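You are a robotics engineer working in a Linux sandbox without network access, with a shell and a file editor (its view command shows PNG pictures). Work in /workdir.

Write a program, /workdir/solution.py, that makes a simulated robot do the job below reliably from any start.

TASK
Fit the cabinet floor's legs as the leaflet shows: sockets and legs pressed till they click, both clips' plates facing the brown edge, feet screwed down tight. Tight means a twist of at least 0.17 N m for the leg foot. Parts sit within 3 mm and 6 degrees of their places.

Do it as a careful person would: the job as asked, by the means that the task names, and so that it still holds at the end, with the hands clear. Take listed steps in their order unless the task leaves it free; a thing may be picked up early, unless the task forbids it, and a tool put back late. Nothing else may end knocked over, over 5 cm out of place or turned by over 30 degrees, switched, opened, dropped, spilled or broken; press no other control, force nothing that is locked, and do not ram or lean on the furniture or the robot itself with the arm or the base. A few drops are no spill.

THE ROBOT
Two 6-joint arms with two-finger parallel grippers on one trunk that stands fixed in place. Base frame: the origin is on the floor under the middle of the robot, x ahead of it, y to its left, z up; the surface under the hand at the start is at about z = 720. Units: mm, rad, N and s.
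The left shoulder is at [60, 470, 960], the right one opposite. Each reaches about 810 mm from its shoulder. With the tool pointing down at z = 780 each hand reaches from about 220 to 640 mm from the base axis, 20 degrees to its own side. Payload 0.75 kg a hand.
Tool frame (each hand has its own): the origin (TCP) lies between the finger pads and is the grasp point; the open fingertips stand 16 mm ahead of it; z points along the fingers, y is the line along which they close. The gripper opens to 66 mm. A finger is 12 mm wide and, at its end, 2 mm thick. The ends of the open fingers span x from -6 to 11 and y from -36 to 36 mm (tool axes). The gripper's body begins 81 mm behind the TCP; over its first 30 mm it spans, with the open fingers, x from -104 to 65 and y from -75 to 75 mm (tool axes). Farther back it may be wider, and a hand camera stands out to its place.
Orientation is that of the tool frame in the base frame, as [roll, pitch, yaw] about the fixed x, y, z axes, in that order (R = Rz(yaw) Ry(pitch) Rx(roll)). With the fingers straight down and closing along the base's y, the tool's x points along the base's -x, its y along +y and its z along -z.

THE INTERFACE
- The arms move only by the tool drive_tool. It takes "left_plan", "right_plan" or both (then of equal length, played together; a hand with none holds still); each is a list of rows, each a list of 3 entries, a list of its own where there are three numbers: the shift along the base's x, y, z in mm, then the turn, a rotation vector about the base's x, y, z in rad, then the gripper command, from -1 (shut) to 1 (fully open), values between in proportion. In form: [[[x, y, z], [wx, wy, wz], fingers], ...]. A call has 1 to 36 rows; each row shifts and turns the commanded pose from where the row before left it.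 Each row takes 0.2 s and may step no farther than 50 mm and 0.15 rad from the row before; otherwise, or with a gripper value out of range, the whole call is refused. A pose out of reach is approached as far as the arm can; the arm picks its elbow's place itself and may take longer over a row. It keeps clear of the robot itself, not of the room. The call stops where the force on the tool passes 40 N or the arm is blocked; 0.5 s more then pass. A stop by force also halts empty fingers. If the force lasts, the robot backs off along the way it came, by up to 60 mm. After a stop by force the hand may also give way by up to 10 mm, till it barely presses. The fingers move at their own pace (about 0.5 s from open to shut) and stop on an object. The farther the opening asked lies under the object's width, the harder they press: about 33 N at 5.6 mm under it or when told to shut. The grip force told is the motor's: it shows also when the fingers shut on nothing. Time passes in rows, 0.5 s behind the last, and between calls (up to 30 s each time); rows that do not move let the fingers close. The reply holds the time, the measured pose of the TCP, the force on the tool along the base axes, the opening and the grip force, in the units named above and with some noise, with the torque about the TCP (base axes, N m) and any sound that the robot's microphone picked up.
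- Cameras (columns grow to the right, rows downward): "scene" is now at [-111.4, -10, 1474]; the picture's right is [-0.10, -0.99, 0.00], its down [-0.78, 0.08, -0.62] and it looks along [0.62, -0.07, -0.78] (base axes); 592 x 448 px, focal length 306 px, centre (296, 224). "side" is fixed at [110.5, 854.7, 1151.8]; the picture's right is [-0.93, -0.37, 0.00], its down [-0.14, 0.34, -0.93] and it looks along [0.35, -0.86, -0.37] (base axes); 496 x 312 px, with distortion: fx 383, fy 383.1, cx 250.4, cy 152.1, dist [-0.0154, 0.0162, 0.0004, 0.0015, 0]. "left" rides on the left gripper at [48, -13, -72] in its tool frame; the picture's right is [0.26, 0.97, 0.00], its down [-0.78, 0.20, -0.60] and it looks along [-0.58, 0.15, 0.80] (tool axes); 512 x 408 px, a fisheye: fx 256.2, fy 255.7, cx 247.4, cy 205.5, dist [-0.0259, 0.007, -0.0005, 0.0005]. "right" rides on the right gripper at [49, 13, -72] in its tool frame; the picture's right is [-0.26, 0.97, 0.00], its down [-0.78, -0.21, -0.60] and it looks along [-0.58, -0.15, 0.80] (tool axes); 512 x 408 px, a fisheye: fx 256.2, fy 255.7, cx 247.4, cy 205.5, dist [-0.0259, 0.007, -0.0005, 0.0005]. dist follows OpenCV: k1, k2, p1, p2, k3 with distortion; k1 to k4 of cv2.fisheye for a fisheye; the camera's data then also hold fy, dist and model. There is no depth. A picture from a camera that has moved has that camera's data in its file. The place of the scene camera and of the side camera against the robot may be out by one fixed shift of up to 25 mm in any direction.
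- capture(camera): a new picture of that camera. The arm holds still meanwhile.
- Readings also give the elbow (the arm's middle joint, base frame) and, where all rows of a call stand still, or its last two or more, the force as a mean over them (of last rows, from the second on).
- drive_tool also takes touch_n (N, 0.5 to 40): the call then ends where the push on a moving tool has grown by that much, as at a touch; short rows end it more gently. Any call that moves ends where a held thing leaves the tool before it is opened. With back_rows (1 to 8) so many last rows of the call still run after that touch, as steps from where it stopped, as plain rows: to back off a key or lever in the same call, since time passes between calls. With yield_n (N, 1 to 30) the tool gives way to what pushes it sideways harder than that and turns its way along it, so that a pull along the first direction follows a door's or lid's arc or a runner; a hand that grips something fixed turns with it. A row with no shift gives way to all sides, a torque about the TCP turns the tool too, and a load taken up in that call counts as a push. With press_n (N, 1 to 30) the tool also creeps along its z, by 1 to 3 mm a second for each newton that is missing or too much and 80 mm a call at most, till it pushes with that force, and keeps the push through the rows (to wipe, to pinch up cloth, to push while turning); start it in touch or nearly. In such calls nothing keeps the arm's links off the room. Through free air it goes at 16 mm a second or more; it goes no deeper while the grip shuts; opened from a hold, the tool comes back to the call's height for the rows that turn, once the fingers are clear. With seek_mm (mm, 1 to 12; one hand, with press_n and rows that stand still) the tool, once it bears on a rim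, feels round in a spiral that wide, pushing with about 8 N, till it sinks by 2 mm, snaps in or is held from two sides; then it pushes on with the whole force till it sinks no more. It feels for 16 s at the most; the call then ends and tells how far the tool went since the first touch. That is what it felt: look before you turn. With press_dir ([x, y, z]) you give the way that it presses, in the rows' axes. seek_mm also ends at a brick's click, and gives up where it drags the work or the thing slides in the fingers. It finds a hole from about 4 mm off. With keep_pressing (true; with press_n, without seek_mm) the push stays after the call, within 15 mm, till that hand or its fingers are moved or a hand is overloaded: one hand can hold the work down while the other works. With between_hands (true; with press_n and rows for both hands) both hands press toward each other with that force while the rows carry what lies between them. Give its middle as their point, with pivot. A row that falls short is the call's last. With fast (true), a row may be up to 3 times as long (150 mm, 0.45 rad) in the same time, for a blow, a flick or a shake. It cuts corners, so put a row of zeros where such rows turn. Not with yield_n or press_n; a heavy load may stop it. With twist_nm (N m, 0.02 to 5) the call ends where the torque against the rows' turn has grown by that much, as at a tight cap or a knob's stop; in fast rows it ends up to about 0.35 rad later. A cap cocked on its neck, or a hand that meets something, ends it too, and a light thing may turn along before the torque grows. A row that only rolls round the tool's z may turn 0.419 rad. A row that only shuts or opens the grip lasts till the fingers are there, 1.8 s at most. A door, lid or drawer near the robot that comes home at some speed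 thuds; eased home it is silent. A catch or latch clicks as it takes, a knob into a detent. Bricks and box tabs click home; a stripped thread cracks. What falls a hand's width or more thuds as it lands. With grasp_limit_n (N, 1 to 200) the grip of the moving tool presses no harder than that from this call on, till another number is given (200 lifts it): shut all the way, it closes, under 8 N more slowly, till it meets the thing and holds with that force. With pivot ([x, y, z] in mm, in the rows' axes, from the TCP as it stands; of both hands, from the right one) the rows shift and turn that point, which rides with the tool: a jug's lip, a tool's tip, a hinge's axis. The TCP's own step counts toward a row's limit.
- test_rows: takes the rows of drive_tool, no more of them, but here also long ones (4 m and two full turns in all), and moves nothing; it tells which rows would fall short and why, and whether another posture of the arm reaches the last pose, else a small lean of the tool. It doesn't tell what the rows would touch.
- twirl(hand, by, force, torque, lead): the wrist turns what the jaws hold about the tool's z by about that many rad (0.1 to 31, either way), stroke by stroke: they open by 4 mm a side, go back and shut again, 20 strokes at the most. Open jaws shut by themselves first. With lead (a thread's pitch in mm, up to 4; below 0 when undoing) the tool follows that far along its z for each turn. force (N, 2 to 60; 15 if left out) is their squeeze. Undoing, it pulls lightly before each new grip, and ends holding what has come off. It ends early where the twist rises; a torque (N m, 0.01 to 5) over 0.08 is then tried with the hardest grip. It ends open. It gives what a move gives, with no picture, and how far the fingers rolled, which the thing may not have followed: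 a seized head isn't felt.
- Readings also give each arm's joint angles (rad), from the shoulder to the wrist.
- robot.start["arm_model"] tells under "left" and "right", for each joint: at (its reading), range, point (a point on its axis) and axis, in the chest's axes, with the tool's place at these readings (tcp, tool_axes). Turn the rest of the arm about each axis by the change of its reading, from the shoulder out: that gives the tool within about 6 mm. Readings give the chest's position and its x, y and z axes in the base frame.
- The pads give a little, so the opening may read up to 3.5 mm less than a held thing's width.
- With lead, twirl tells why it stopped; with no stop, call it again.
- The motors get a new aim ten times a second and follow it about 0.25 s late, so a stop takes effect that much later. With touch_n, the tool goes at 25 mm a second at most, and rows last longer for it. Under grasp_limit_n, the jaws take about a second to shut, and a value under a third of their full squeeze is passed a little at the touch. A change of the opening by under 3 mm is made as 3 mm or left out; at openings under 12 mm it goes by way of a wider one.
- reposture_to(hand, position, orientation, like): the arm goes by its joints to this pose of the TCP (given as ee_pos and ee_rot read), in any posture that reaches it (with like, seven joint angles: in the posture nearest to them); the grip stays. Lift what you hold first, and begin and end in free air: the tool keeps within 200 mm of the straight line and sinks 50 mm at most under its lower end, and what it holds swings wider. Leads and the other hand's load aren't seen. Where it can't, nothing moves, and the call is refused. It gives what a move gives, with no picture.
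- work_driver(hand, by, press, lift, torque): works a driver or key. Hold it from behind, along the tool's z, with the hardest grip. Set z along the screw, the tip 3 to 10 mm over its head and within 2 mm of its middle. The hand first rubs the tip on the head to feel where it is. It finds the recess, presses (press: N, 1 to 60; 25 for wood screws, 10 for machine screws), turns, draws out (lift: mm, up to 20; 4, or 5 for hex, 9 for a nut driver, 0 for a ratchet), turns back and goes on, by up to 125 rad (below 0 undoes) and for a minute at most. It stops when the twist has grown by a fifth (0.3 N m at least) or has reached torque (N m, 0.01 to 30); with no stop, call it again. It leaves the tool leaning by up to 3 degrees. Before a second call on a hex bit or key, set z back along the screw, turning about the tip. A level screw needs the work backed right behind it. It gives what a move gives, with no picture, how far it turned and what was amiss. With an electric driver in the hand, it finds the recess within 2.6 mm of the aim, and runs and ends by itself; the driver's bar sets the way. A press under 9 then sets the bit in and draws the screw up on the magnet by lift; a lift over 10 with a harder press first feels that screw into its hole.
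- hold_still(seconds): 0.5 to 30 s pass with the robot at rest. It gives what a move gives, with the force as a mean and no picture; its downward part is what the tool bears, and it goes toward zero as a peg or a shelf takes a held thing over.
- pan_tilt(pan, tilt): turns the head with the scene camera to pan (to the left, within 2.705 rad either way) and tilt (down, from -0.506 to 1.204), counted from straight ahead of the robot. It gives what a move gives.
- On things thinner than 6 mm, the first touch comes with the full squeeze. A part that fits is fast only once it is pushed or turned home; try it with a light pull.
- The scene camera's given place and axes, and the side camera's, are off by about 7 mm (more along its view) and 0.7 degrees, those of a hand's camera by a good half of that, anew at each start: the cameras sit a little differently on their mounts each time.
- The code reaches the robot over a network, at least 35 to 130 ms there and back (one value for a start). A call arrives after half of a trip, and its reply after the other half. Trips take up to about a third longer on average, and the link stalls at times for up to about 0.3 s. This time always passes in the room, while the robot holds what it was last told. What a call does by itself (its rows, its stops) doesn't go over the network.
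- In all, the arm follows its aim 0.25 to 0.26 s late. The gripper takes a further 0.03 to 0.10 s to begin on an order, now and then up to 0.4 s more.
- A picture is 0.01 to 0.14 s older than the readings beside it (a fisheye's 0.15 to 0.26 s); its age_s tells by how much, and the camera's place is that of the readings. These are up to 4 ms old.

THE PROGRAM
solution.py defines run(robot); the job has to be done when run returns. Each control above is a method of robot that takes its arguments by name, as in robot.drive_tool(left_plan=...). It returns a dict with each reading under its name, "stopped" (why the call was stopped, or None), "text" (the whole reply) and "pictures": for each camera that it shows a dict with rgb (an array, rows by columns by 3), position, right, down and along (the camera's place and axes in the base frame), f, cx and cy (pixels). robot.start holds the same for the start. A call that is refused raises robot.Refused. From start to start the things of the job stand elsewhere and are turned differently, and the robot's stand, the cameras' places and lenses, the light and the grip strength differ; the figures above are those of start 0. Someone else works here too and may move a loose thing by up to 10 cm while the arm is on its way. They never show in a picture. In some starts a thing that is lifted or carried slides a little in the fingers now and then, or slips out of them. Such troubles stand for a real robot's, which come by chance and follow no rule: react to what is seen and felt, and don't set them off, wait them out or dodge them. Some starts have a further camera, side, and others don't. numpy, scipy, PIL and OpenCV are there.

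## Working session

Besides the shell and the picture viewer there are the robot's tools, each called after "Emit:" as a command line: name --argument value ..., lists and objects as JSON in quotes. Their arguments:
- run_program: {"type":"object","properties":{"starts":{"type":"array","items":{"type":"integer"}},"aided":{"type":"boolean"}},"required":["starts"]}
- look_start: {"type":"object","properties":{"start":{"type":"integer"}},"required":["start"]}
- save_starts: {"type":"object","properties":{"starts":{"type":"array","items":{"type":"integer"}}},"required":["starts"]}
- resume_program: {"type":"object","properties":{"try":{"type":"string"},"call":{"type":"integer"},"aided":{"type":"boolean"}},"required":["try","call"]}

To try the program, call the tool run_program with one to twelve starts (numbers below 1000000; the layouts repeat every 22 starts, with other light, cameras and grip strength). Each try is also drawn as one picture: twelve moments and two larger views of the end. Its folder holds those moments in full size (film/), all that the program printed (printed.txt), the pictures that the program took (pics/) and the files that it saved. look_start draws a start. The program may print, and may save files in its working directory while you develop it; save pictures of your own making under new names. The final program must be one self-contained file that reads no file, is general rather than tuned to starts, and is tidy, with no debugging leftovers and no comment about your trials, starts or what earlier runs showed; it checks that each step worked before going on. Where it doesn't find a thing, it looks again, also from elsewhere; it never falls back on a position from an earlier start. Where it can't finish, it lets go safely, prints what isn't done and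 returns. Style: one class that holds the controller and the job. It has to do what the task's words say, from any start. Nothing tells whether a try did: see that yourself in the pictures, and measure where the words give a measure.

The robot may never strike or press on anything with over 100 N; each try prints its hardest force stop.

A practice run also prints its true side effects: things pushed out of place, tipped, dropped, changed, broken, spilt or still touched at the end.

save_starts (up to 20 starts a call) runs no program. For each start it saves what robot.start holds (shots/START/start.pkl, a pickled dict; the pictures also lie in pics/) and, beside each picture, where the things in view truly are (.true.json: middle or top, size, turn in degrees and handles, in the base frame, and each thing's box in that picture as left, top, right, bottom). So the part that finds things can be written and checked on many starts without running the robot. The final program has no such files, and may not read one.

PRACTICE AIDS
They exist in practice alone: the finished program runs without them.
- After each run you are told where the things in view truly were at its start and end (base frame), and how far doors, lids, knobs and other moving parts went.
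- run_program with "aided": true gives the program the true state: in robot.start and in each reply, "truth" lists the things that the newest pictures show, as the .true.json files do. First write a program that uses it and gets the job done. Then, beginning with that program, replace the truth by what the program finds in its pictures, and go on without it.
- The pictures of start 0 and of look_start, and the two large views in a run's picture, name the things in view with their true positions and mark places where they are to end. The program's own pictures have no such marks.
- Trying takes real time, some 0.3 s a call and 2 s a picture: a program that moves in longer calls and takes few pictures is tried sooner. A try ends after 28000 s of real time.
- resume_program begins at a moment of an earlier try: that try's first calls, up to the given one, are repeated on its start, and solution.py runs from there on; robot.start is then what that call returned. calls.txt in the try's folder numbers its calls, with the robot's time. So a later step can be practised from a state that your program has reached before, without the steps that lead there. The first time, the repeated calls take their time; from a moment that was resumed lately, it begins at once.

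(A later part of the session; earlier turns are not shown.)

```bash
cd /workdir; cat src/g_job.py
```

```text
    # ------------------------------------------------------------ handling parts

    def pick(self, route):
        """Takes a part. Returns False if it turns out to lie otherwise than the plan assumed."""
        arm, part = route.arm, route.part
        kind, planned = part.kind, part.T
        self.park(self.other(arm))
        arm.grip = route.opening
        part.misses.append(planned @ route.grasp)
        self.travel(arm, planned @ route.grasp @ pose(-STAND_OFF * Z))
        part.quality = min(part.quality, 1.)
        view = self.take_stock(arm)
        if not self.is_loose(part) or part.kind is not kind:
            self.last_seen = [planned[:3, 3]]
            return False
        if kind is SOCKET and not part.known:
            part.T = pose(part.T[:3, 3], swing(planned[:3, 2], part.T[:3, 2]) @ planned[:3, :3])
        fit = fit_pose([view], kind, part.T, [3, 3, 3, 4 * DEG, 4 * DEG, 4 * DEG], (8, 5, 3, 2, 2))
        if fit.score < 0.4:
            part.quality = 0.5
            return False
        part.T, part.quality = fit.T, max(part.quality, WELL_SEEN)
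        goal, change = part.T @ route.grasp, difference(part.T, planned)
        if (norm(change[:3]) > 12 or norm(change[3:]) > 12 * DEG or np.isinf(self.strain(arm, goal))
                or self.room(self.obstacles(without=part), [goal, goal @ pose(-15 * Z)], route.opening).min() < -3 - part.leeway):
            return False
        self.glide(arm, goal @ pose(-28 * Z))
        if self.settle(arm, goal, 1.1, 3) > 6:
            self.let_go(arm, route.opening, 40)
            return False
        self.set_fingers(arm, 0, grasp_limit_n=200)
        if not route.width - 4.5 < arm.opening < route.width + 2:
            part.quality = 0.5
            self.let_go(arm, route.opening)
            return False
        self.loose = [other for other in self.loose if other is not part]
        arm.held = altered(part, T=inverse(route.grasp), width=route.width, firm=route.firm, known=part.known * (kind is LEG),
                           clicked=False)
        self.glide(arm, shifted(self.tool(arm), 40 * Z))
        return True

    def let_go(self, arm, opening, back=STAND_OFF):
        """Opens the fingers and draws the hand back along them."""
        arm.held = None
        self.set_fingers(arm, opening)
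        self.glide(arm, self.tool(arm) @ pose(-back * Z), 2)

    def check_hold(self, arm):
        """Takes a picture and finds how the held part lies in the fingers, where it may have slid."""
        view, held = self.look(arm), arm.held
        own, shape = altered(view, T=arm.mount), close_up(held.kind)
        spread = np.diag([4, 0.8, 4, 1.5 * DEG, 6 * DEG, 1.5 * DEG]) ** 2
        spread[3:, 3:] += np.outer(held.T[:3, 2], held.T[:3, 2]) * (6 * DEG * (held.kind is CLIP)) ** 2
        fit = fit_pose([own], shape, held.T, spread, (10, 7, 5, 3, 2, 2))
        slides = [np.array([x, 0, z, 0, pitch * DEG, 0]) for x, z, pitch in product((-6, 0, 6), (-6, 0, 6), (-14, 0, 14))]
        rival = max((fit_pose([own], shape, nudged(held.T, slide), spread, (12, 8, 5, 3, 2, 2)) for slide in slides),
                    key=lambda fit: fit.score)
        fit = rival if rival.score > fit.score + 0.05 else fit
        if fit.score > 0.3:
            held.T = fit.T
        hide(view, apply(view.tool @ held.T, held.kind.skin[::2] * 1.04))
        return view

    def put_down(self, route):
        """Lays the held part down."""
        arm, part = route.arm, route.arm.held
        self.travel(arm, shifted(route.goal @ inverse(part.T), 22 * Z))
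        self.check_hold(arm)
        goal = route.goal @ inverse(part.T)
        self.settle(arm, shifted(goal, 4 * Z), 1.5, 2)
        self.glide(arm, shifted(goal, -0.5 * Z), 2)
        self.loose.append(loose_part(part.kind, self.tool(arm) @ part.T, 0.8, part.known))
        self.last_seen = [route.goal[:3, 3]]
        self.let_go(arm, part.width + 14)
        self.take_stock(arm)

    def plan_showing(self, arm):
        """Where the other hand can see the held socket side on against the white floor.

        Returns, for each spin of the socket, this hand's pose, the other's as close by as it may come, and their cost.
        """
        viewer, held, obstacles = self.other(arm), arm.held, self.obstacles()
        shown = np.array([pose(axes=turn(262 * DEG * Y)) @ spun(spin * DEG) @ inverse(held.T) for spin in FINE_ROUND])
        seeing = np.array([pose(axes=turn(16 * DEG * Y)) @ pose(-apply(viewer.mount, distance * SIGHT))
                           for distance in range(165, 256, 10)])
        steps = np.sum([self.room(solid_set([(HAND_SPACE, T)]), shown, arm.opening, held) < -4 for T in seeing[:-1]], 0)
        seeing, best = seeing[steps], (np.inf, None)
        for spot, heading, slope in product(FLOOR_SPOTS[:10], (90, 70, 50), (40, 55)):
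            axes = pointing(arm.side * heading * DEG, slope * DEG)
            stage = pose(apply(self.floor, spot) - axes[:, 2] * 70 / np.cos(slope * DEG), axes)
            costs = self.strain(arm, stage @ shown) + self.strain(viewer, stage @ seeing) + steps / 4 + (spot[1] / 120) ** 2
            if np.sort(costs)[5] < best[0]:
                costs[self.room(obstacles, stage @ shown, arm.opening, held) < 10] = np.inf
                costs[self.room(obstacles, stage @ seeing, FULL_OPENING) < 10] = np.inf
                best = min(best, (np.sort(costs)[5], (stage @ shown, stage @ seeing, costs)), key=lambda option: option[0])
        return best[1]

    def find_pegs(self, arm):
        """Shows the held socket to the other hand's camera to see where its pegs are. Returns whether they were seen."""
        viewer, held = self.other(arm), arm.held
        self.check_hold(arm)
        showing = self.plan_showing(arm)
        if not showing:
            return False
        shown, seeing, costs = showing
        preference = 0.3 * np.abs(self.posture(arm, shown)[:, 5] - arm.q[5])
        for attempt in range(4):
            choice = (costs + preference).argmin()
            self.travel(arm, shown[choice])
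            self.travel(viewer, seeing[choice])
            view = self.look(viewer)
            self.park(viewer)
            pegs = sight_pegs(view, self.tool(arm) @ held.T)
            held.T = held.T @ spun(pegs.spin)
            if pegs.clear and pegs.doubt < (1.4 + 0.3 * attempt) * DEG:
                held.known = 1.
                break
            line = np.einsum('nij,j->ni', shown[:, :3, :3], held.T[:3, 1])
            askew = np.arccos(np.abs(line @ unit(shown[choice][:3, 3] - view.T[:3, 3])))
            preference, costs[choice] = ((askew - 45 * DEG) / (15 * DEG)) ** 2, np.inf
        return held.known > 0

    # ------------------------------------------------------------ fitting

    def locate_floor(self, view):
        """The floor's pose as a picture shows it, or as last known. The floor may slide a little as it is worked on."""
        fit = self.sight_floor(view, rough=False)
        if fit.score < 0.6:
            fit = max(fit, fit_pose([view], self.assembly(), self.floor, [10, 10, 3, DEG, DEG, 3 * DEG], (24, 16, 10, 6, 4, 3, 2)),
                      key=lambda fit: fit.score)
        if fit.score < 0.45 and fit.count > 100:
            fit = max(fit, self.sight_floor(view, rough=True), key=lambda fit: fit.score - 0.15 * (fit.count < 80))
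        if fit.score < (0.45 if fit.count >= 25 else 0.65):
            return self.floor
        slide = difference(fit.T, self.floor) * [1, 1, 0, 0, 0, 1]
        if fit.score > 0.65 and norm(slide[:2]) + 150 * abs(slide[5]) > 3:
            self.floor = nudged(self.floor, slide)
        return fit.T

    def over(self, arm, seat, height):
        """The tool's pose at which the held part is at a height above a seat."""
        return shifted(seat, height * Z) @ inverse(arm.held.T)

    def height_over(self, arm, seat):
        return (self.tool(arm) @ arm.held.T - seat)[2, 3]

    def align(self, place, spin):
        """Hovers over a place, and returns the pose that the held part will have in it; None if that is out of reach."""
        arm, hover = place.arm, place.kind.entry + 7
        seat = self.floor @ place.local @ spin
        for _ in range(4):
            self.glide(arm, self.over(arm, seat, hover), 2)
            seat = self.locate_floor(self.check_hold(arm)) @ place.local @ spin
            if np.isinf(self.strain(arm, self.over(arm, seat, hover))):
                return None
            change = difference(self.over(arm, seat, hover), self.tool(arm))
            if norm(change[:3]) < 4 and norm(change[3:]) < 2.5 * DEG:
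                break
        return seat

    def push(self, arm, axes, force):
        """Pushes the held part straight down from where it is, keeping it set along these axes."""
        middle = apply(self.tool(arm), arm.held.T[:3, 3])
        return self.bear(arm, self.over(arm, pose(middle, axes), 0), -force * Z, middle)

    def is_upright(self, arm):
        """Takes a picture, and returns whether the held part still stands upright in the fingers."""
        return angle_between((self.check_hold(arm).tool @ arm.held.T)[:3, 2], Z) < 8 * DEG

    def enter(self, arm, seat):
        """Lowers the held part from just above its place. Returns whether it went in."""
        kind = arm.held.kind

        def depth():
            return kind.entry - self.height_over(arm, seat)

        self.sink(arm, 7, 7)
        for hopeless in (-2, 1.2):
            if hopeless < depth() < kind.bite + 0.2:
                self.sink(arm, 3, 3)
        if depth() > kind.bite or kind is CLIP or kind is FOOT:
            return depth() > kind.bite - 0.9 * (kind is FOOT)
        self.feel_in(arm)
        return depth() > kind.bite - 1.2 and self.is_upright(arm) and depth() > kind.bite - 1.2

    def insert(self, place, spin):
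        """Sets the held part into its place. Returns the pose that it will have at home, or None if it doesn't go in."""
        arm, kind = place.arm, place.kind
        self.travel(arm, self.over(arm, self.floor @ place.local @ spin, kind.entry + 24), 0)
        for offset in ((0, 0), (0, 0), (0.9, 0), (-0.9, 0), (0, 0.9), (0, -0.9))[:1 if kind is SOCKET else 2 if kind is LEG else 6]:
            seat = self.align(place, spin)
            if seat is None:
                break
            seat = shifted(seat, [*offset, 0])
            self.home_in(arm, self.over(arm, seat, kind.entry + 2.5), apply(arm.held.T, kind.skin[:, 2].min() * Z))
            if self.enter(arm, seat):
                return seat
            self.push(arm, seat[:3, :3], 0)
        return None

    def back_out(self, arm, seat):
        """Lifts the held part off a place that it didn't go home in, and takes a wider look at the floor."""
        self.follow(arm, self.line(arm, shifted(self.tool(arm), (arm.held.kind.entry + 20 - self.height_over(arm, seat)) * Z), 3))
        self.travel(arm, self.tool(arm) @ pose(-STAND_OFF * Z))
        self.locate_floor(self.check_hold(arm))

    def press_home(self, arm, seat):
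        """Presses the held part down, harder and harder, till it clicks; if it doesn't, again with a slight lean."""
        held, across = arm.held, self.tool(arm)[:3, 1]
        if self.height_over(arm, seat) > 8:
            seat = pose([*apply(self.tool(arm), held.T[:3, 3])[:2], seat[2, 3]], seat[:3, :3])
            self.follow(arm, self.line(arm, self.over(arm, seat, 5), 3))
        for lean in (0 * Z, 0 * Z, across, -across, np.cross(across, Z), np.cross(Z, across)):
            axes = turn(2.5 * DEG * lean) @ seat[:3, :3]
            for force in (6, 11, 16, 21, 26, 30, 34, 37):
                if held.clicked or self.height_over(arm, seat) < -5 or self.push(arm, axes, force)['stopped']:
                    break
            self.push(arm, seat[:3, :3], 0)
            if held.clicked:
                return True
            if not self.is_upright(arm) or self.height_over(arm, seat) > held.kind.entry:
                return False
        return held.kind is SOCKET and self.height_over(arm, seat) < 2.5

    def slide_down(self, arm, seat):
        """Slides the held clip down its leg till it is on the socket."""
        for height in (38, 26, 14, 5, 0.5):
            self.follow(arm, self.line(arm, self.over(arm, seat, height), 3))
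            if self.height_over(arm, seat) > height + 6:
                return False
        return True

    def inspect(self, place):
        """Takes a picture of a place. Returns whether its part is in it."""
        view = self.look(place.arm)
        seat = self.locate_floor(view) @ place.local
        fit = fit_pose([view], close_up(place.kind), seat, [2, 2, 4, 3 * DEG, 3 * DEG, 6 * DEG], (10, 6, 4, 3, 2, 2))
        return fit.score > 0.25 and norm(fit.T[:3, 3] - seat[:3, 3]) < 6

    def vacate(self, place):
        """Notes that a place's part has come off and lies near it."""
        place.filled, place.done, place.turned = False, False, 0
        self.last_seen = [apply(self.floor, place.local[:3, 3])]

    def fit_held(self, place):
        """Fits the part in the hand to its place. Returns False if the part has to be taken anew."""
        arm, kind = place.arm, place.kind
        for _ in range(4 if kind is SOCKET else 2):
            if kind is SOCKET and not arm.held.known and not self.find_pegs(arm):
                return False
            route = self.plan_fitting(arm.held, place)
            if route is None:
                return False
            seat = self.insert(place, inverse(self.floor @ place.local) @ route.goal)
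            if seat is not None and (kind is FOOT or (self.slide_down if kind is CLIP else self.press_home)(arm, seat)):
                break
            self.back_out(arm, route.goal)
            if kind is SOCKET:
                arm.held.known = 0
            elif kind is LEG and seat is not None:
                self.note_open_end(arm.held, -0.8)  # only the closed end clicks
        else:
            return False
        place.filled, place.done = True, kind is not FOOT
        if kind is FOOT:
            return True
        self.let_go(arm, arm.held.width + 13, 70 if kind is CLIP else STAND_OFF)
        if kind is CLIP:
            self.square_clip(place)
        elif not self.inspect(place):
            self.vacate(place)
        return True

    # ------------------------------------------------------------ screwing

    def sweep(self, place, hold):
        """The headings of the foot between which a hold can turn it clockwise in one stroke."""
        arm, middle = place.arm, self.floor @ place.local
        radial = heading_of(middle[:3, 3] - arm.shoulder) - heading_of(middle[:, 0]) - heading_of(hold[:, 1]) + np.pi / 2
        angles = radial + np.arange(90, -91, -5) * DEG
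        poses = np.array([middle @ spun(angle) @ hold for angle in angles])
        fine = (self.room(self.obstacles(without=place), poses, FULL_OPENING) > 2) & (self.strain(arm, poses) < 1.5)
        fine &= self.strain(arm, shifted(poses, FOOT.entry * Z)) < 1.5
        fine &= self.posture(arm, poses)[:, 2] > LEAST_BEND + 5 * DEG
        runs = np.split(angles, np.flatnonzero(np.diff(fine)) + 1)[int(not fine[0])::2]
        return max(((run[0], run[-1]) for run in runs), key=lambda ends: ends[0] - ends[1], default=(0, 0))

    def orbit(self, arm, axis, hold, start, end, sink=0., step=0.1, **options):
        """Takes the tool round the z of a pose."""
        count = int(abs(end - start) / step) + 1
        poses = [axis @ pose(-sink * share * Z) @ spun(start + (end - start) * share) @ hold
                 for share in np.arange(1, count + 1) / count]
        return self.follow(arm, self.posture(arm, np.array(poses)), **options)

    def sight_foot(self, place, foot):
        """Takes a picture, and returns the pose of a foot that stands in its leg and its height above its seat."""
        view = self.look(place.arm)
        fit = fit_pose([view], FOOT, foot, [2, 2, 3, DEG, DEG, DEG], (12, 8, 5, 3, 2, 2))
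        foot = fit.T if fit.score > 0.4 else foot
        hide(view, apply(foot, FOOT.skin[::2] * 1.04))
        seat = self.locate_floor(view) @ place.local
        offset = apply(inverse(seat), foot[:3, 3])
        return seat @ pose(offset * [0.6, 0.6, 1]), offset[2]

    def stroke(self, place, foot, hold, first, last, gently):
        """Grips the foot, turns it, lets go and turns back. Returns the angle turned and whether the twist ended it."""
        arm, upright, start = place.arm, hold[2, 2] < -0.999, foot @ spun(first) @ hold
        error = difference(self.tool(arm), start)
        if (norm(error[:2]) if upright else abs(error[:3] @ start[:3, 1])) > 0.9 or norm(error[:3]) > 2.2:
            if norm(error[:3]) > 15 or self.home_in(arm, start, apply(inverse(hold), 8 * Z), 0.6, 5) > 5:
                raise RuntimeError('the fingers are not round the foot')
        self.set_fingers(arm, 0, grasp_limit_n=20)
        if abs(arm.opening - 48.5) > 3:
            if arm.opening < 36:
                self.vacate(place)
            raise RuntimeError('the foot is not where it should be')
        axis = self.tool(arm) @ inverse(spun(first) @ hold) if upright else foot
        grip = inverse(axis @ spun(first)) @ self.tool(arm)
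        reply = self.orbit(arm, axis, grip, first, last, LEAD * (first - last), 0.05 if gently else 0.1, twist_nm=TIGHT)
        angle = wrap(-heading_of((inverse(axis @ spun(first)) @ self.tool(arm) @ inverse(grip))[:, 0]) - 1.5) + 1.5
        arm.grip = 62
        self.bear(arm, self.tool(arm), 0 * Z, axis[:3, 3])
        axis = self.tool(arm) @ inverse(spun(first - angle) @ hold) if upright else shifted(axis, -LEAD * angle * Z)
        self.orbit(arm, axis, hold, first - angle, first, rest=2)
        return angle, bool(reply['stopped'])

    def screw_down(self, place):
        """Turns a foot that stands in its leg, stroke by stroke, till it is down and tight."""
        arm, holds = place.arm, [grasp(8, 0, lean * DEG, PAD * [lean > 0, 1, 1]) for lean in range(0, 46, 5)]
        sweeps = [self.sweep(place, hold) for hold in holds]
        choice = np.argmax([first - last - 7.5 * DEG * k - 9 * (first - last < 30 * DEG) for k, (first, last) in enumerate(sweeps)])
        (first, last), hold = sweeps[choice], holds[choice]
        foot, stops = self.floor @ place.local @ pose(LEAD * max(THREAD - place.turned, 0) * Z), 0
        self.let_go(arm, FULL_OPENING, 35)
        self.travel(arm, foot @ spun(first) @ hold @ pose(-35 * Z), 1)
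        self.glide(arm, foot @ spun(first) @ hold, 2)
        for _ in range(int(2 * THREAD / max(first - last, 0.5))):
            foot, height = self.sight_foot(place, foot)
            if stops >= (2 if place.turned > 0.96 * THREAD else 4):
                place.done = height < 3.5
                break
            if min(self.posture(arm, foot @ spun(end) @ hold)[2] for end in (first, last)) < LEAST_BEND:
                break
            angle, stopped = self.stroke(place, foot, hold, first, last, place.turned + first - last > 0.9 * THREAD)
            stops = 0 if not stopped else stops + 1 if angle < 25 * DEG else 1
            foot, place.turned = shifted(foot, -LEAD * angle * Z), place.turned + angle
        self.let_go(arm, FULL_OPENING, 45)

    # ------------------------------------------------------------ turning the clips

    def sight_clip(self, place):
        """Takes a picture, and returns a fitted clip's place and how far the clip is turned from it (None if unseen)."""
        view = self.look(place.arm)
        seat = self.locate_floor(view) @ place.local
        spread = [1, 1, 1.5, 1.5 * DEG, 1.5 * DEG, 8 * DEG]
        fit = max((fit_pose([view], CLIP, seat @ spun(spin * DEG), spread, (8, 5, 3, 2, 2)) for spin in range(-40, 41, 8)),
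                  key=lambda fit: fit.score)
        spin = heading_of((inverse(seat) @ fit.T)[:, 0])
        return pose(fit.T[:3, 3], seat[:3, :3]), spin if fit.score > 0.4 else None

    def square_clip(self, place):
        """Turns a fitted clip by its plate till that faces the brown edge. Returns whether it does."""
        arm, hold = place.arm, PLATE @ grasp(1, 0, 35 * DEG)
        self.park(self.other(arm))
        arm.grip = 56
        self.travel(arm, self.floor @ place.local @ hold @ pose(-35 * Z))
        for attempt in range(7):
            seat, spin = self.sight_clip(place)
            if spin is None or abs(spin) < (2.5 + 0.2 * attempt) * DEG or attempt == 6:
                break
            self.glide(arm, seat @ spun(spin) @ hold @ pose(-20 * Z))
            self.glide(arm, seat @ spun(spin) @ hold)
            self.home_in(arm, seat @ spun(spin) @ hold, PAD)
            self.set_fingers(arm, 0, grasp_limit_n=8)
            self.orbit(arm, seat, inverse(seat @ spun(spin)) @ self.tool(arm), spin, 0, step=0.02, rest=2)
            self.let_go(arm, 56, 35)
        return spin is not None and abs(spin) < 5 * DEG

    # ------------------------------------------------------------ the job

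    def advance(self, place):
        """Takes one step toward filling a place. Returns False if no way is left."""
        kind = place.kind
        holder = next((arm for arm in self.arms if arm.held), None)
        if place.filled:
            self.screw_down(place)
        elif holder:
            if not (holder is place.arm and self.fit_held(place)):
                route = self.plan_put(holder, holder.held, place)
                if route is None:
                    return False
                self.put_down(route)
        else:
            self.clear_doubts()
            if self.shortfall([kind]):
                self.search([kind])
            route = self.plan_next(place)
            if route is None:
                return False
            if kind is LEG and route.part.known < SURE and route.part.looks < 2:
                self.examine(route.part, route.part.looks)
                route.part.looks += 1
            else:
                self.pick(route)
        return True

    def recover(self):
        """Brings the hands into the open after a setback."""
        for arm in self.arms:
            if not arm.parked:
                if not arm.held:
                    self.set_fingers(arm, FULL_OPENING)
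                self.glide(arm, shifted(self.tool(arm), 45 * Z))

    def set_up(self):
        for arm in self.arms:
            self.park(arm)
        if not self.find_floor():
            return False
        for arm in self.arms:
            self.park(self.other(arm))
            if not self.calibrate(arm):
                return False
        self.search(thorough=True)
        return True

    def persist(self, place, step):
        """Repeats a step of the work on a place till the place is done or no way is left."""
        for _ in range(24):
            try:
                if place.done or not step(place):
                    break
            except (RuntimeError, self.robot.Refused) as setback:
                print(f'Setback: {setback}.')
                self.recover()
        return place.done

    def finish_clip(self, place):
        place.done = self.square_clip(place)
        return False

    def stand_down(self):
        """Lays down whatever is still held and parks the arms."""
        for arm in self.arms:
            if arm.held:
                spot = apply(self.floor, -(self.tool(arm)[2, :3] @ apply(arm.held.T, arm.held.kind.skin).T).min() * Z)
                self.travel(arm, pose(spot + 25 * Z, self.tool(arm)[:3, :3]))
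                self.glide(arm, pose(spot, self.tool(arm)[:3, :3]), 2)
                self.let_go(arm, FULL_OPENING)
            self.park(arm)

    def fit_all(self, kind):
        """Fills all places of a kind, going round them again with a fresh look at the parts if one is left over."""
        for _ in range(3):
            if all([self.persist(place, self.advance) for place in self.places if place.kind is kind]):
                return True
            for part in self.loose:
                part.quality, part.looks = min(part.quality, 0.6 if part.kind is kind else 1), 0
        return False

    def run(self):
        if self.set_up() and all(self.fit_all(kind) for kind in KINDS):
            for place in self.places:
                if place.kind is CLIP:
                    place.done = False
                    self.persist(place, self.finish_clip)
        self.stand_down()
        left = [place.kind.name for place in self.places if not place.done]
        print('Not done: ' + ', '.join(left) if left else 'All parts are fitted.')
```

```bash
cd /workdir; cat src/d_control.py
```

```text
# ---------------------------------------------------------------- the controller and the job

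FLOOR_Z = 750.
FULL_OPENING, STAND_OFF = 66., 55.
WELL_SEEN, SURE = 1.15, 0.45
LEAD, THREAD, TIGHT = 3 / (2 * np.pi), 3.45 * 2 * np.pi, 0.27
SIGHT = unit([0, -0.37, 1])
RUN_UP = np.array([0.7, 2.3, 1.2, 0.8, 1.3, 0.9]) * DEG
MOST_TRIM = np.array([2, 2, 4, 4, 4, 4]) * DEG
HOME = np.array([0.35, -0.55, 1.75, 0, 1.6, 0])
SURVEYS = (((-150, 100, 0), (-150, 400, 0), (-80, 520, 90), (130, 500, 90), (170, 330, 0), (0, 400, -90), (0, 250, -90),
            (20, 90, 0)),
           ((40, 60, -45), (-170, 40, 0), (-170, 250, 20), (-130, 470, 0), (20, 520, 0), (0, 330, 0), (190, 470, 0),
            (170, 270, -60)))
FLOOR_SPOTS = np.array(list(product((-65, -15, 35), (-80, -40, 0, 40, 80), [0.])))
BOARD_SPOTS = np.array([(x, y * side, BOARD_LEVEL) for x, y in ((-70, 330), (-10, 300), (-5, 375), (55, 330)) for side in (1, -1)])


class LegFitter:

    def __init__(self, robot):
        self.robot = robot
        self.arms = [self.make_arm('left', 1), self.make_arm('right', -1)]
        self.floor = self.rough_floor = None
        self.sightings, self.calibration = [], np.zeros(30)
        self.leaflet, self.loose, self.last_seen = None, [], []
        self.places = [Record(kind=kind, hole=hole, local=pose(HOLES[hole] + kind.seat * Z), arm=self.arms[hole % 2],
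                              filled=False, done=False, turned=0)
                       for kind in KINDS for hole in (3, 1, 2, 0) if kind is not CLIP or HOLES[hole, 0] < 0]
        self.take_in(robot.start)

    def make_arm(self, name, side):
        start = self.robot.start
        shoulder = np.round(np.add(start['arm_model'][name]['point'][1], start['chest position']))
        camera = Rotation.from_matrix([[0.256 * side, -0.776, -0.5765], [0.9667, 0.2055 * side, 0.1527 * side],
                                       [0, -0.5963, 0.8028]]).as_matrix()
        mount = pose([48.8, -13 * side, -72.1], camera)
        return Record(name=name, side=side, shoulder=shoulder, mount=mount, nominal_mount=mount, fingers=None,
                      offsets=np.zeros(6), lead=np.zeros(6), grip=FULL_OPENING, held=None, parked=False, whites=[])

    # ------------------------------------------------------------ moving

    def take_in(self, reply):
        for arm in self.arms:
            axes = Rotation.from_euler('xyz', reply[arm.name + '_ee_rot']).as_matrix()
            arm.q = solve(arm.shoulder, pose(reply[arm.name + '_ee_pos'], axes))
            arm.force = np.array(reply[arm.name + '_ft_force'], float)
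            arm.opening = float(reply[arm.name + '_opening'])
        return reply

    def tool(self, arm):
        """Where the tool truly is, as far as the calibration knows."""
        return forward(arm.shoulder, arm.q + arm.offsets)

    def posture(self, arm, T):
        """The joint readings at which the tool has this pose."""
        return solve(arm.shoulder, T) - arm.offsets

    def strain(self, arm, T):
        """How awkward a tool pose is for the arm (for each of an array of them); inf where it must not go."""
        q, span = self.posture(arm, T), norm(wrist_span(arm.shoulder, T))
        slack = np.stack([(q[..., 2] - LEAST_BEND) / (26 * DEG), (span - 200) / 60, (q[..., 4] - 0.24) / 0.3,
                          (2.3 - np.abs(q[..., 3])) / 0.8, (q - JOINT_LOW).min(-1) / 0.3, (JOINT_HIGH - q).min(-1) / 0.3])
        return np.where(slack.min(0) < 0, np.inf, (np.maximum(1 - slack, 0) ** 2).sum(0))

    def drive(self, arm, rows, **options):
        arm.parked = False
        for first in range(0, len(rows), 36):
            before = self.tool(arm)
            reply = self.take_in(self.robot.drive_tool(**{arm.name + '_plan': rows[first:first + 36]}, **options))
            if arm.held and 'snap' in (reply.get('heard') or ''):
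                arm.held.clicked = True
            if arm.held and (arm.opening < arm.held.width - 8 or 'left the tool' in (reply['stopped'] or '')):
                self.last_seen, name = [self.tool(arm)[:3, 3], before[:3, 3]], arm.held.kind.name
                arm.held, arm.lead = None, np.zeros(6)
                raise RuntimeError(f'the {name} slipped out of the fingers')
            if reply['stopped']:
                break
        return reply

    def rows_between(self, arm, aim, goal, count=1):
        """Rows, count or more, that take the commanded joints straight from one aim to another."""
        while True:
            poses = [forward(arm.shoulder, q) for q in np.linspace(aim, goal, count + 1)]
            steps = np.array([difference(b, a) for a, b in zip(poses, poses[1:])])
            excess = max(norm(steps[:, :3]).max() / 36, norm(steps[:, 3:]).max() / 0.13,
                         np.abs(goal - aim).max() / count / 0.13)
            if excess <= 1:
                return [[s[:3].tolist(), s[3:].tolist(), arm.grip / FULL_OPENING * 2 - 1] for s in steps]
            count = int(count * excess) + 1

    def still(self, arm, count=1):
        return [[[0, 0, 0], [0, 0, 0], arm.grip / FULL_OPENING * 2 - 1]] * count

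    def follow(self, arm, postures, rest=1, **options):
        """Drives through postures, with each joint's command leading it by its play and its droop."""
        start, lead = arm.q, np.clip(arm.lead, -PLAY, PLAY)
        reached, aim, rows = start, self.aim_of(arm), []
        for q in postures:
            moves = np.abs(q - reached) > 0.04 * DEG
            lead, reached = np.where(moves, np.sign(q - reached) * PLAY, lead), np.where(moves, q, reached)
            goal = reached - droop(arm.shoulder, q) + lead
            rows += self.rows_between(arm, aim, goal)
            aim = goal
        reply = self.drive(arm, rows + self.still(arm, rest), **options)
        went = (np.abs(arm.q - start) > 0.25 * DEG) & (np.sign(arm.q - start) == np.sign(lead))
        lead = np.where(went, lead, np.clip(aim - arm.q + droop(arm.shoulder, arm.q), -PLAY, PLAY))
        arm.lead = np.zeros(6) if reply['stopped'] else lead
        return reply

    def aim_of(self, arm):
        """The joints' present commands."""
        return arm.q - droop(arm.shoulder, arm.q) + arm.lead

    def steer(self, arm, stages, rest=1, **options):
        """Takes the joints' commands through stages, each an aim and the least number of rows to it. For use in touch."""
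        aim, rows = self.aim_of(arm), []
        for goal, count in stages:
            rows += self.rows_between(arm, aim, goal, count)
            aim = goal
        reply = self.drive(arm, rows + self.still(arm, rest), **options)
        arm.lead = np.zeros(6) if reply['stopped'] else aim - arm.q + droop(arm.shoulder, arm.q)
        return reply

    def bear(self, arm, goal, force, at, count=3):
        """Aims at a pose while pushing at a point: each joint's command leads by as much as the force bends it."""
        q = self.posture(arm, goal)
        lead = bend(arm.shoulder, q, force, at)
        return self.steer(arm, [(q - droop(arm.shoulder, q) + lead + PLAY * np.tanh(lead / PLAY), count)], 2)

    def home_in(self, arm, goal, tip, within=0.5, tries=7):
        """Comes down to a pose with slow run-ups, till a point of the tool is close to its mark.

        Each joint arrives the way it turns in a descent, so that the tool can go on down without swerving.
        """
        q = self.posture(arm, goal)
        way = np.where(self.posture(arm, shifted(goal, -Z)) < q, -1, 1)
        trim = np.zeros(6)
        for attempt in range(tries):
            aim = q - droop(arm.shoulder, q) + way * PLAY + trim
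            back = aim - way * RUN_UP
            reply = self.steer(arm, [(np.where(np.arange(6) == 1, back, self.aim_of(arm)), 2), (back, 2), (aim, 9)])
            error = apply(self.tool(arm), tip) - apply(goal, tip)
            if reply['stopped'] or norm(error) > 18:
                raise RuntimeError(f'the {arm.name} hand does not get to its mark')
            if (norm(error[:2]) < within + 0.06 * attempt and abs(error[2]) < 1.4
                    and norm(difference(self.tool(arm), goal)[3:]) < 0.8 * DEG):
                break
            trim = np.clip(trim + max(0.85 ** (attempt + 1), 0.6) * (q - arm.q), -MOST_TRIM, MOST_TRIM)
        return norm(error)

    def sink(self, arm, by, rows):
        """Lowers the commands, and with them the tool or its push."""
        q = self.posture(arm, shifted(self.tool(arm), -by * Z))
        return self.steer(arm, [(q - droop(arm.shoulder, q) + arm.lead, rows)])

    def feel_in(self, arm):
        """Pushes straight down, feeling round for the hole if the held part lands on its rim."""
        self.drive(arm, self.still(arm, 3), press_n=12, seek_mm=4, press_dir=[0, 0, -1])
        arm.lead = np.zeros(6)

    def line(self, arm, goal, step=10.):
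        """Postures along the straight way to a pose."""
        start = self.tool(arm)
        way = difference(goal, start)
        count = int(max(norm(way[:3]), norm(way[3:]) * 200) / step) + 1
        return self.posture(arm, np.array([nudged(start, way * (k + 1) / count) for k in range(count)]))

    def glide(self, arm, goal, rest=1):
        return self.follow(arm, self.line(arm, goal), rest)

    def obstacles(self, without=None, hand=None):
        """All that the hand must keep clear of, but for one part or place; hand is the other tool's pose."""
        bodies = [(TRUNK, pose()), (BENCH, self.floor), ([self.leaflet.solid], self.floor @ self.leaflet.local)]
        bodies += [] if hand is None else [(HAND_SPACE, hand)]
        bodies += [(place.kind.solids, self.floor @ place.local) for place in self.places
                   if place.filled and place is not without]
        return solid_set(bodies + [(part.kind.solids, part.T) for part in self.loose if part is not without])

    def room(self, obstacles, poses, opening, load=None):
        """The spare room around the hand, and what it holds, at each of some tool poses."""
        points, needed = hand_points(opening)
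        if load is not None:
            points = np.r_[points, apply(load.T, load.kind.skin)]
            needed = np.r_[needed, np.zeros(len(load.kind.skin))]
        poses = np.asarray(poses)
        placed = points @ poses[:, :3, :3].transpose(0, 2, 1) + poses[:, None, :3, 3]
        return np.concatenate([(distances(obstacles, batch.reshape(-1, 3)).reshape(len(batch), -1) - needed).min(1)
                               for batch in np.array_split(placed, len(placed) // 12 + 1)])

    def travel(self, arm, goal, rest=2):
        """Goes to a pose in the open, lifting the arm at the shoulder no more than the way needs."""
        ends = np.array([arm.q, goal if np.ndim(goal) == 1 else self.posture(arm, goal)])
        obstacles, best = self.obstacles(hand=self.tool(self.other(arm))), (-np.inf, None)

        def tools(postures):
            return [forward(arm.shoulder, q + arm.offsets) for q in postures]

        def room_at(postures):
            return self.room(obstacles, tools(postures), max(arm.opening, arm.grip), arm.held).min()

        where = np.array([T[:3, 3] - arm.shoulder for T in tools(ends)])
        wanted = np.array([min(room_at([q]) - 1, 18) for q in ends])
        for rise in (0, 25, 50, 75, 100, 130, 170, 220):
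            lifted = ends.copy()
            lifted[:, 1] -= np.maximum(where[:, 2].min() + rise - where[:, 2], 0) / norm(where[:, :2])
            count = int(np.abs(lifted[1] - lifted[0]) @ [500, 500, 400, 150, 200, 100] / 20) + 2
            spare = min(room_at(np.linspace(ends[0], lifted[0], 6)) - wanted[0],
                        room_at(np.linspace(ends[1], lifted[1], 6)) - wanted[1],
                        room_at(np.linspace(*lifted, count)) - (wanted.min() if count < 5 else 16))
            if spare > best[0]:
                best = spare, lifted
            if spare >= 0:
                break
        way = [q for q, end in zip(best[1], ends) if norm(q - end) > 0.01 for _ in range(2)]
        if self.follow(arm, way + [ends[1]], rest)['stopped']:
            raise RuntimeError(f'the {arm.name} arm was stopped on its way')

    def settle(self, arm, goal, within, tries):
        """Goes straight to a pose and corrects the tool till it is close or meets something. Returns how far off it stays."""
        free = arm.force
        self.glide(arm, goal)
        for attempt in range(tries + 1):
            error = difference(self.tool(arm), goal)
            error = np.hypot(norm(error[:3]), 60 * norm(error[3:]))
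            if error < within or attempt == tries or norm(arm.force - free) > 11:
                return error
            self.follow(arm, [self.posture(arm, goal)])

    def set_fingers(self, arm, opening, **options):
        arm.grip = float(np.clip(opening, 0, FULL_OPENING))
        return self.drive(arm, self.still(arm), **options)

    def park(self, arm):
        if not arm.parked:
            home, arm.grip = HOME * [arm.side, 1, 1, 1, 1, 1], FULL_OPENING
            self.follow(arm, [home], rest=0) if self.floor is None else self.travel(arm, home, rest=0)
            arm.parked = True

    def other(self, arm):
        return self.arms[arm.side > 0]

    # ------------------------------------------------------------ seeing

    def look(self, arm):
        """A picture from the hand's camera, with the fingers masked out."""
        view = make_view(self.robot.capture(camera=arm.name)['pictures'][arm.name])
        view.q, view.tool = arm.q, self.tool(arm)
        view.T = view.tool @ arm.mount
        view.bare = view.clear.copy()
        for side in (1, -1):
            for corners in finger_hulls(arm.opening, side):
                hide(view, apply(view.tool, corners))
        return view

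    def find_mount(self, arm, view):
        """Finds how the camera sits on the hand from where it sees the open fingers."""
        shape = Record(outline=finger_outline, opening=arm.opening)
        bare = altered(view, clear=view.bare, T=arm.mount)
        spread = [6, 6, 6, 0.5 * DEG, 0.5 * DEG, 0.5 * DEG]
        fits = [fit_pose([bare], shape, pose((np.array(at) - 1) * 5.), spread, (12, 8, 5, 3, 2, 2), pose())
                for at in np.ndindex(3, 3, 3)]
        return max(fits, key=lambda fit: fit.score)

    def assembly(self):
        return floor_shape([(place.kind, place.local) for place in self.places if place.done])

    def sight_floor(self, view, rough):
        """The floor's pose as this picture shows it."""
        shape = self.assembly()
        if not rough:
            return fit_pose([view], shape, self.floor, [4, 4, 4, DEG, DEG, DEG], (6, 4, 3, 2, 2))
        found = search_floor(view, self.floor, 60, np.arange(-9, 10, 3) * DEG)
        spread = [30, 30, 30, 6 * DEG, 6 * DEG, 6 * DEG]
        fits = [fit_pose([view], shape, start, spread, (reach, reach, 10, 7, 5, 3, 2, 2))
                for start in (found, self.floor) for reach in (10, 20)]
        return max(fits, key=lambda fit: fit.agrees.sum())

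    def note_sighting(self, arm, view, fit):
        """Keeps a sight of the floor for the calibration, weighted by how well it fixes each direction."""
        lever = np.eye(6)
        lever[:3, 3:] = np.cross(fit.T[:3, 3] - view.T[:3, 3], np.eye(3))
        unmodelled = lever @ np.diag([0.7] * 3 + [0.15 * DEG] * 3) ** 2 @ lever.T
        covariance = np.linalg.inv(fit.information + np.diag([1e-3] * 3 + [50] * 3)) + unmodelled
        self.sightings.append(Record(arm=arm, q=view.q, seen=inverse(view.T) @ fit.T,
                                     weight=np.linalg.inv(np.linalg.cholesky(covariance))))

    def adjust(self):
        """Fits the floor's pose, the joints' offsets and the cameras' mounts to all sightings."""
        spread = np.r_[15, 15, 1.5, 1e-6, 1e-6, 3 * DEG, ([2 * DEG] * 6 + [5] * 3 + [0.4 * DEG] * 3) * 2]

        def misfits(x):
            values = (x * spread).reshape(5, 6)
            self.floor, errors = nudged(self.rough_floor, values[0]), [x]
            for arm, offsets, mount in zip(self.arms, values[1::2], values[2::2]):
                arm.offsets, arm.mount = offsets, nudged(arm.nominal_mount, mount)
                if arm.fingers is not None:
                    errors.append(difference(arm.mount @ arm.fingers, pose()) / ([0.3] * 3 + [0.6 * DEG] * 3))
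            for s in self.sightings:
                floor = forward(s.arm.shoulder, s.q + s.arm.offsets) @ s.arm.mount @ s.seen
                errors.append(s.weight @ difference(floor, self.floor))
            return np.concatenate(errors)

        self.calibration = least_squares(misfits, self.calibration, loss='soft_l1', f_scale=2., xtol=1e-4).x
        return misfits(self.calibration)

    def find_floor(self):
        """Finds the floor roughly with the scene camera, turning the head if need be."""
        level = pose([480, 0, FLOOR_Z])
        for pan, tilt in ((0, 0.95), (0.3, 0.8), (-0.3, 0.8)):
            self.robot.pan_tilt(pan=pan, tilt=tilt)
            view = make_view(self.robot.capture(camera='scene')['pictures']['scene'])
            found = search_floor(view, level, 200, np.arange(-24, 25, 3) * DEG)
            fit = fit_pose([view], floor_shape(), found, [20, 20, 20, 0.7 * DEG, 0.7 * DEG, 3 * DEG], (6, 4, 3, 2, 2))
            if fit.score > 0.35:
                self.rough_floor = self.floor = pose([*fit.T[:2, 3], FLOOR_Z]) @ spun(heading_of(fit.T[:, 0]))
                self.find_leaflet(view, fit.T)
                return True
        return False

    def find_leaflet(self, view, floor):
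        """Notes where the leaflet leans behind the floor; unless it is seen, a wider space is kept clear."""
        starts = [pose([172, y, -25], turn(-60 * DEG * Y)) for y in range(-80, 81, 16)]
        best = max((fit_pose([view], LEAFLET, floor @ start, [6, 12, 3, DEG, DEG, DEG], (5, 3, 2)) for start in starts),
                   key=lambda fit: fit.score)
        seen = best.score > 0.45
        half = 216 if seen else 280
        self.leaflet = Record(solid=block([-8, -half, -60], [305, half, 6]),
                              local=inverse(floor) @ best.T if seen else starts[5])

    def calibrate(self, arm):
        """Looks at the floor from several postures to learn how the arm's readings are off."""
        good = 0
        for x, y, z, heading, lean in ((-50, 110, 110, -20, 0), (-60, 90, 70, 25, 25), (-70, 130, 60, -80, 35),
                                       (0, 140, 60, -20, 35), (-60, 150, 50, 70, 10), (-50, 100, 50, -110, 15),
                                       (10, 170, 90, -45, 25), (-90, 170, 45, 20, 45), (-80, 150, 130, -30, 0),
                                       (-100, 130, 80, 0, 15), (-70, 180, 80, -60, 10)):
            goal = self.floor @ pose([x, y * arm.side, z], pointing(heading * arm.side * DEG, lean * DEG))
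            if np.isinf(self.strain(arm, goal)) or good >= 7:
                continue
            self.travel(arm, goal)
            view = self.look(arm)
            if arm.fingers is None:
                fingers = self.find_mount(arm, view)
                if fingers.score > 0.6:
                    arm.fingers = inverse(arm.mount) @ fingers.T
            fit = self.sight_floor(view, rough=good < 3)
            if fit.score > 0.5 and fit.count > 80:
                good += 1
                self.note_sighting(arm, view, fit)
                self.adjust()
                arm.whites.append(white_of(view, fit.T))
        return good >= 4 and arm.fingers is not None

    def vantage(self, arm, target, distance, headings, leans, along):
        """The least awkward tool pose from which the camera sees a point above the fingers, or None.

        The first heading and lean are preferred, and so is a sight along a given line.
        """
        sight = arm.mount[:3, :3] @ SIGHT
        options = [(pointing(heading, lean), 0.3 * abs(wrap(heading - headings[0])) + 0.5 * abs(lean - leans[0]))
                   for heading in headings for lean in leans]
        poses = np.array([pose(target - axes @ (arm.mount[:3, 3] + distance * sight), axes) for axes, _ in options])
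        costs, obstacles = self.strain(arm, poses) + [cost for _, cost in options], self.obstacles()
        if along is not None:
            costs -= 8 * np.minimum(np.abs(poses[:, :3, :3] @ sight @ along), 0.7)
        for k in np.argsort(costs)[:np.isfinite(costs).sum()]:
            if self.room(obstacles, [poses[k]], FULL_OPENING)[0] > 12:
                return poses[k]
        return None
```

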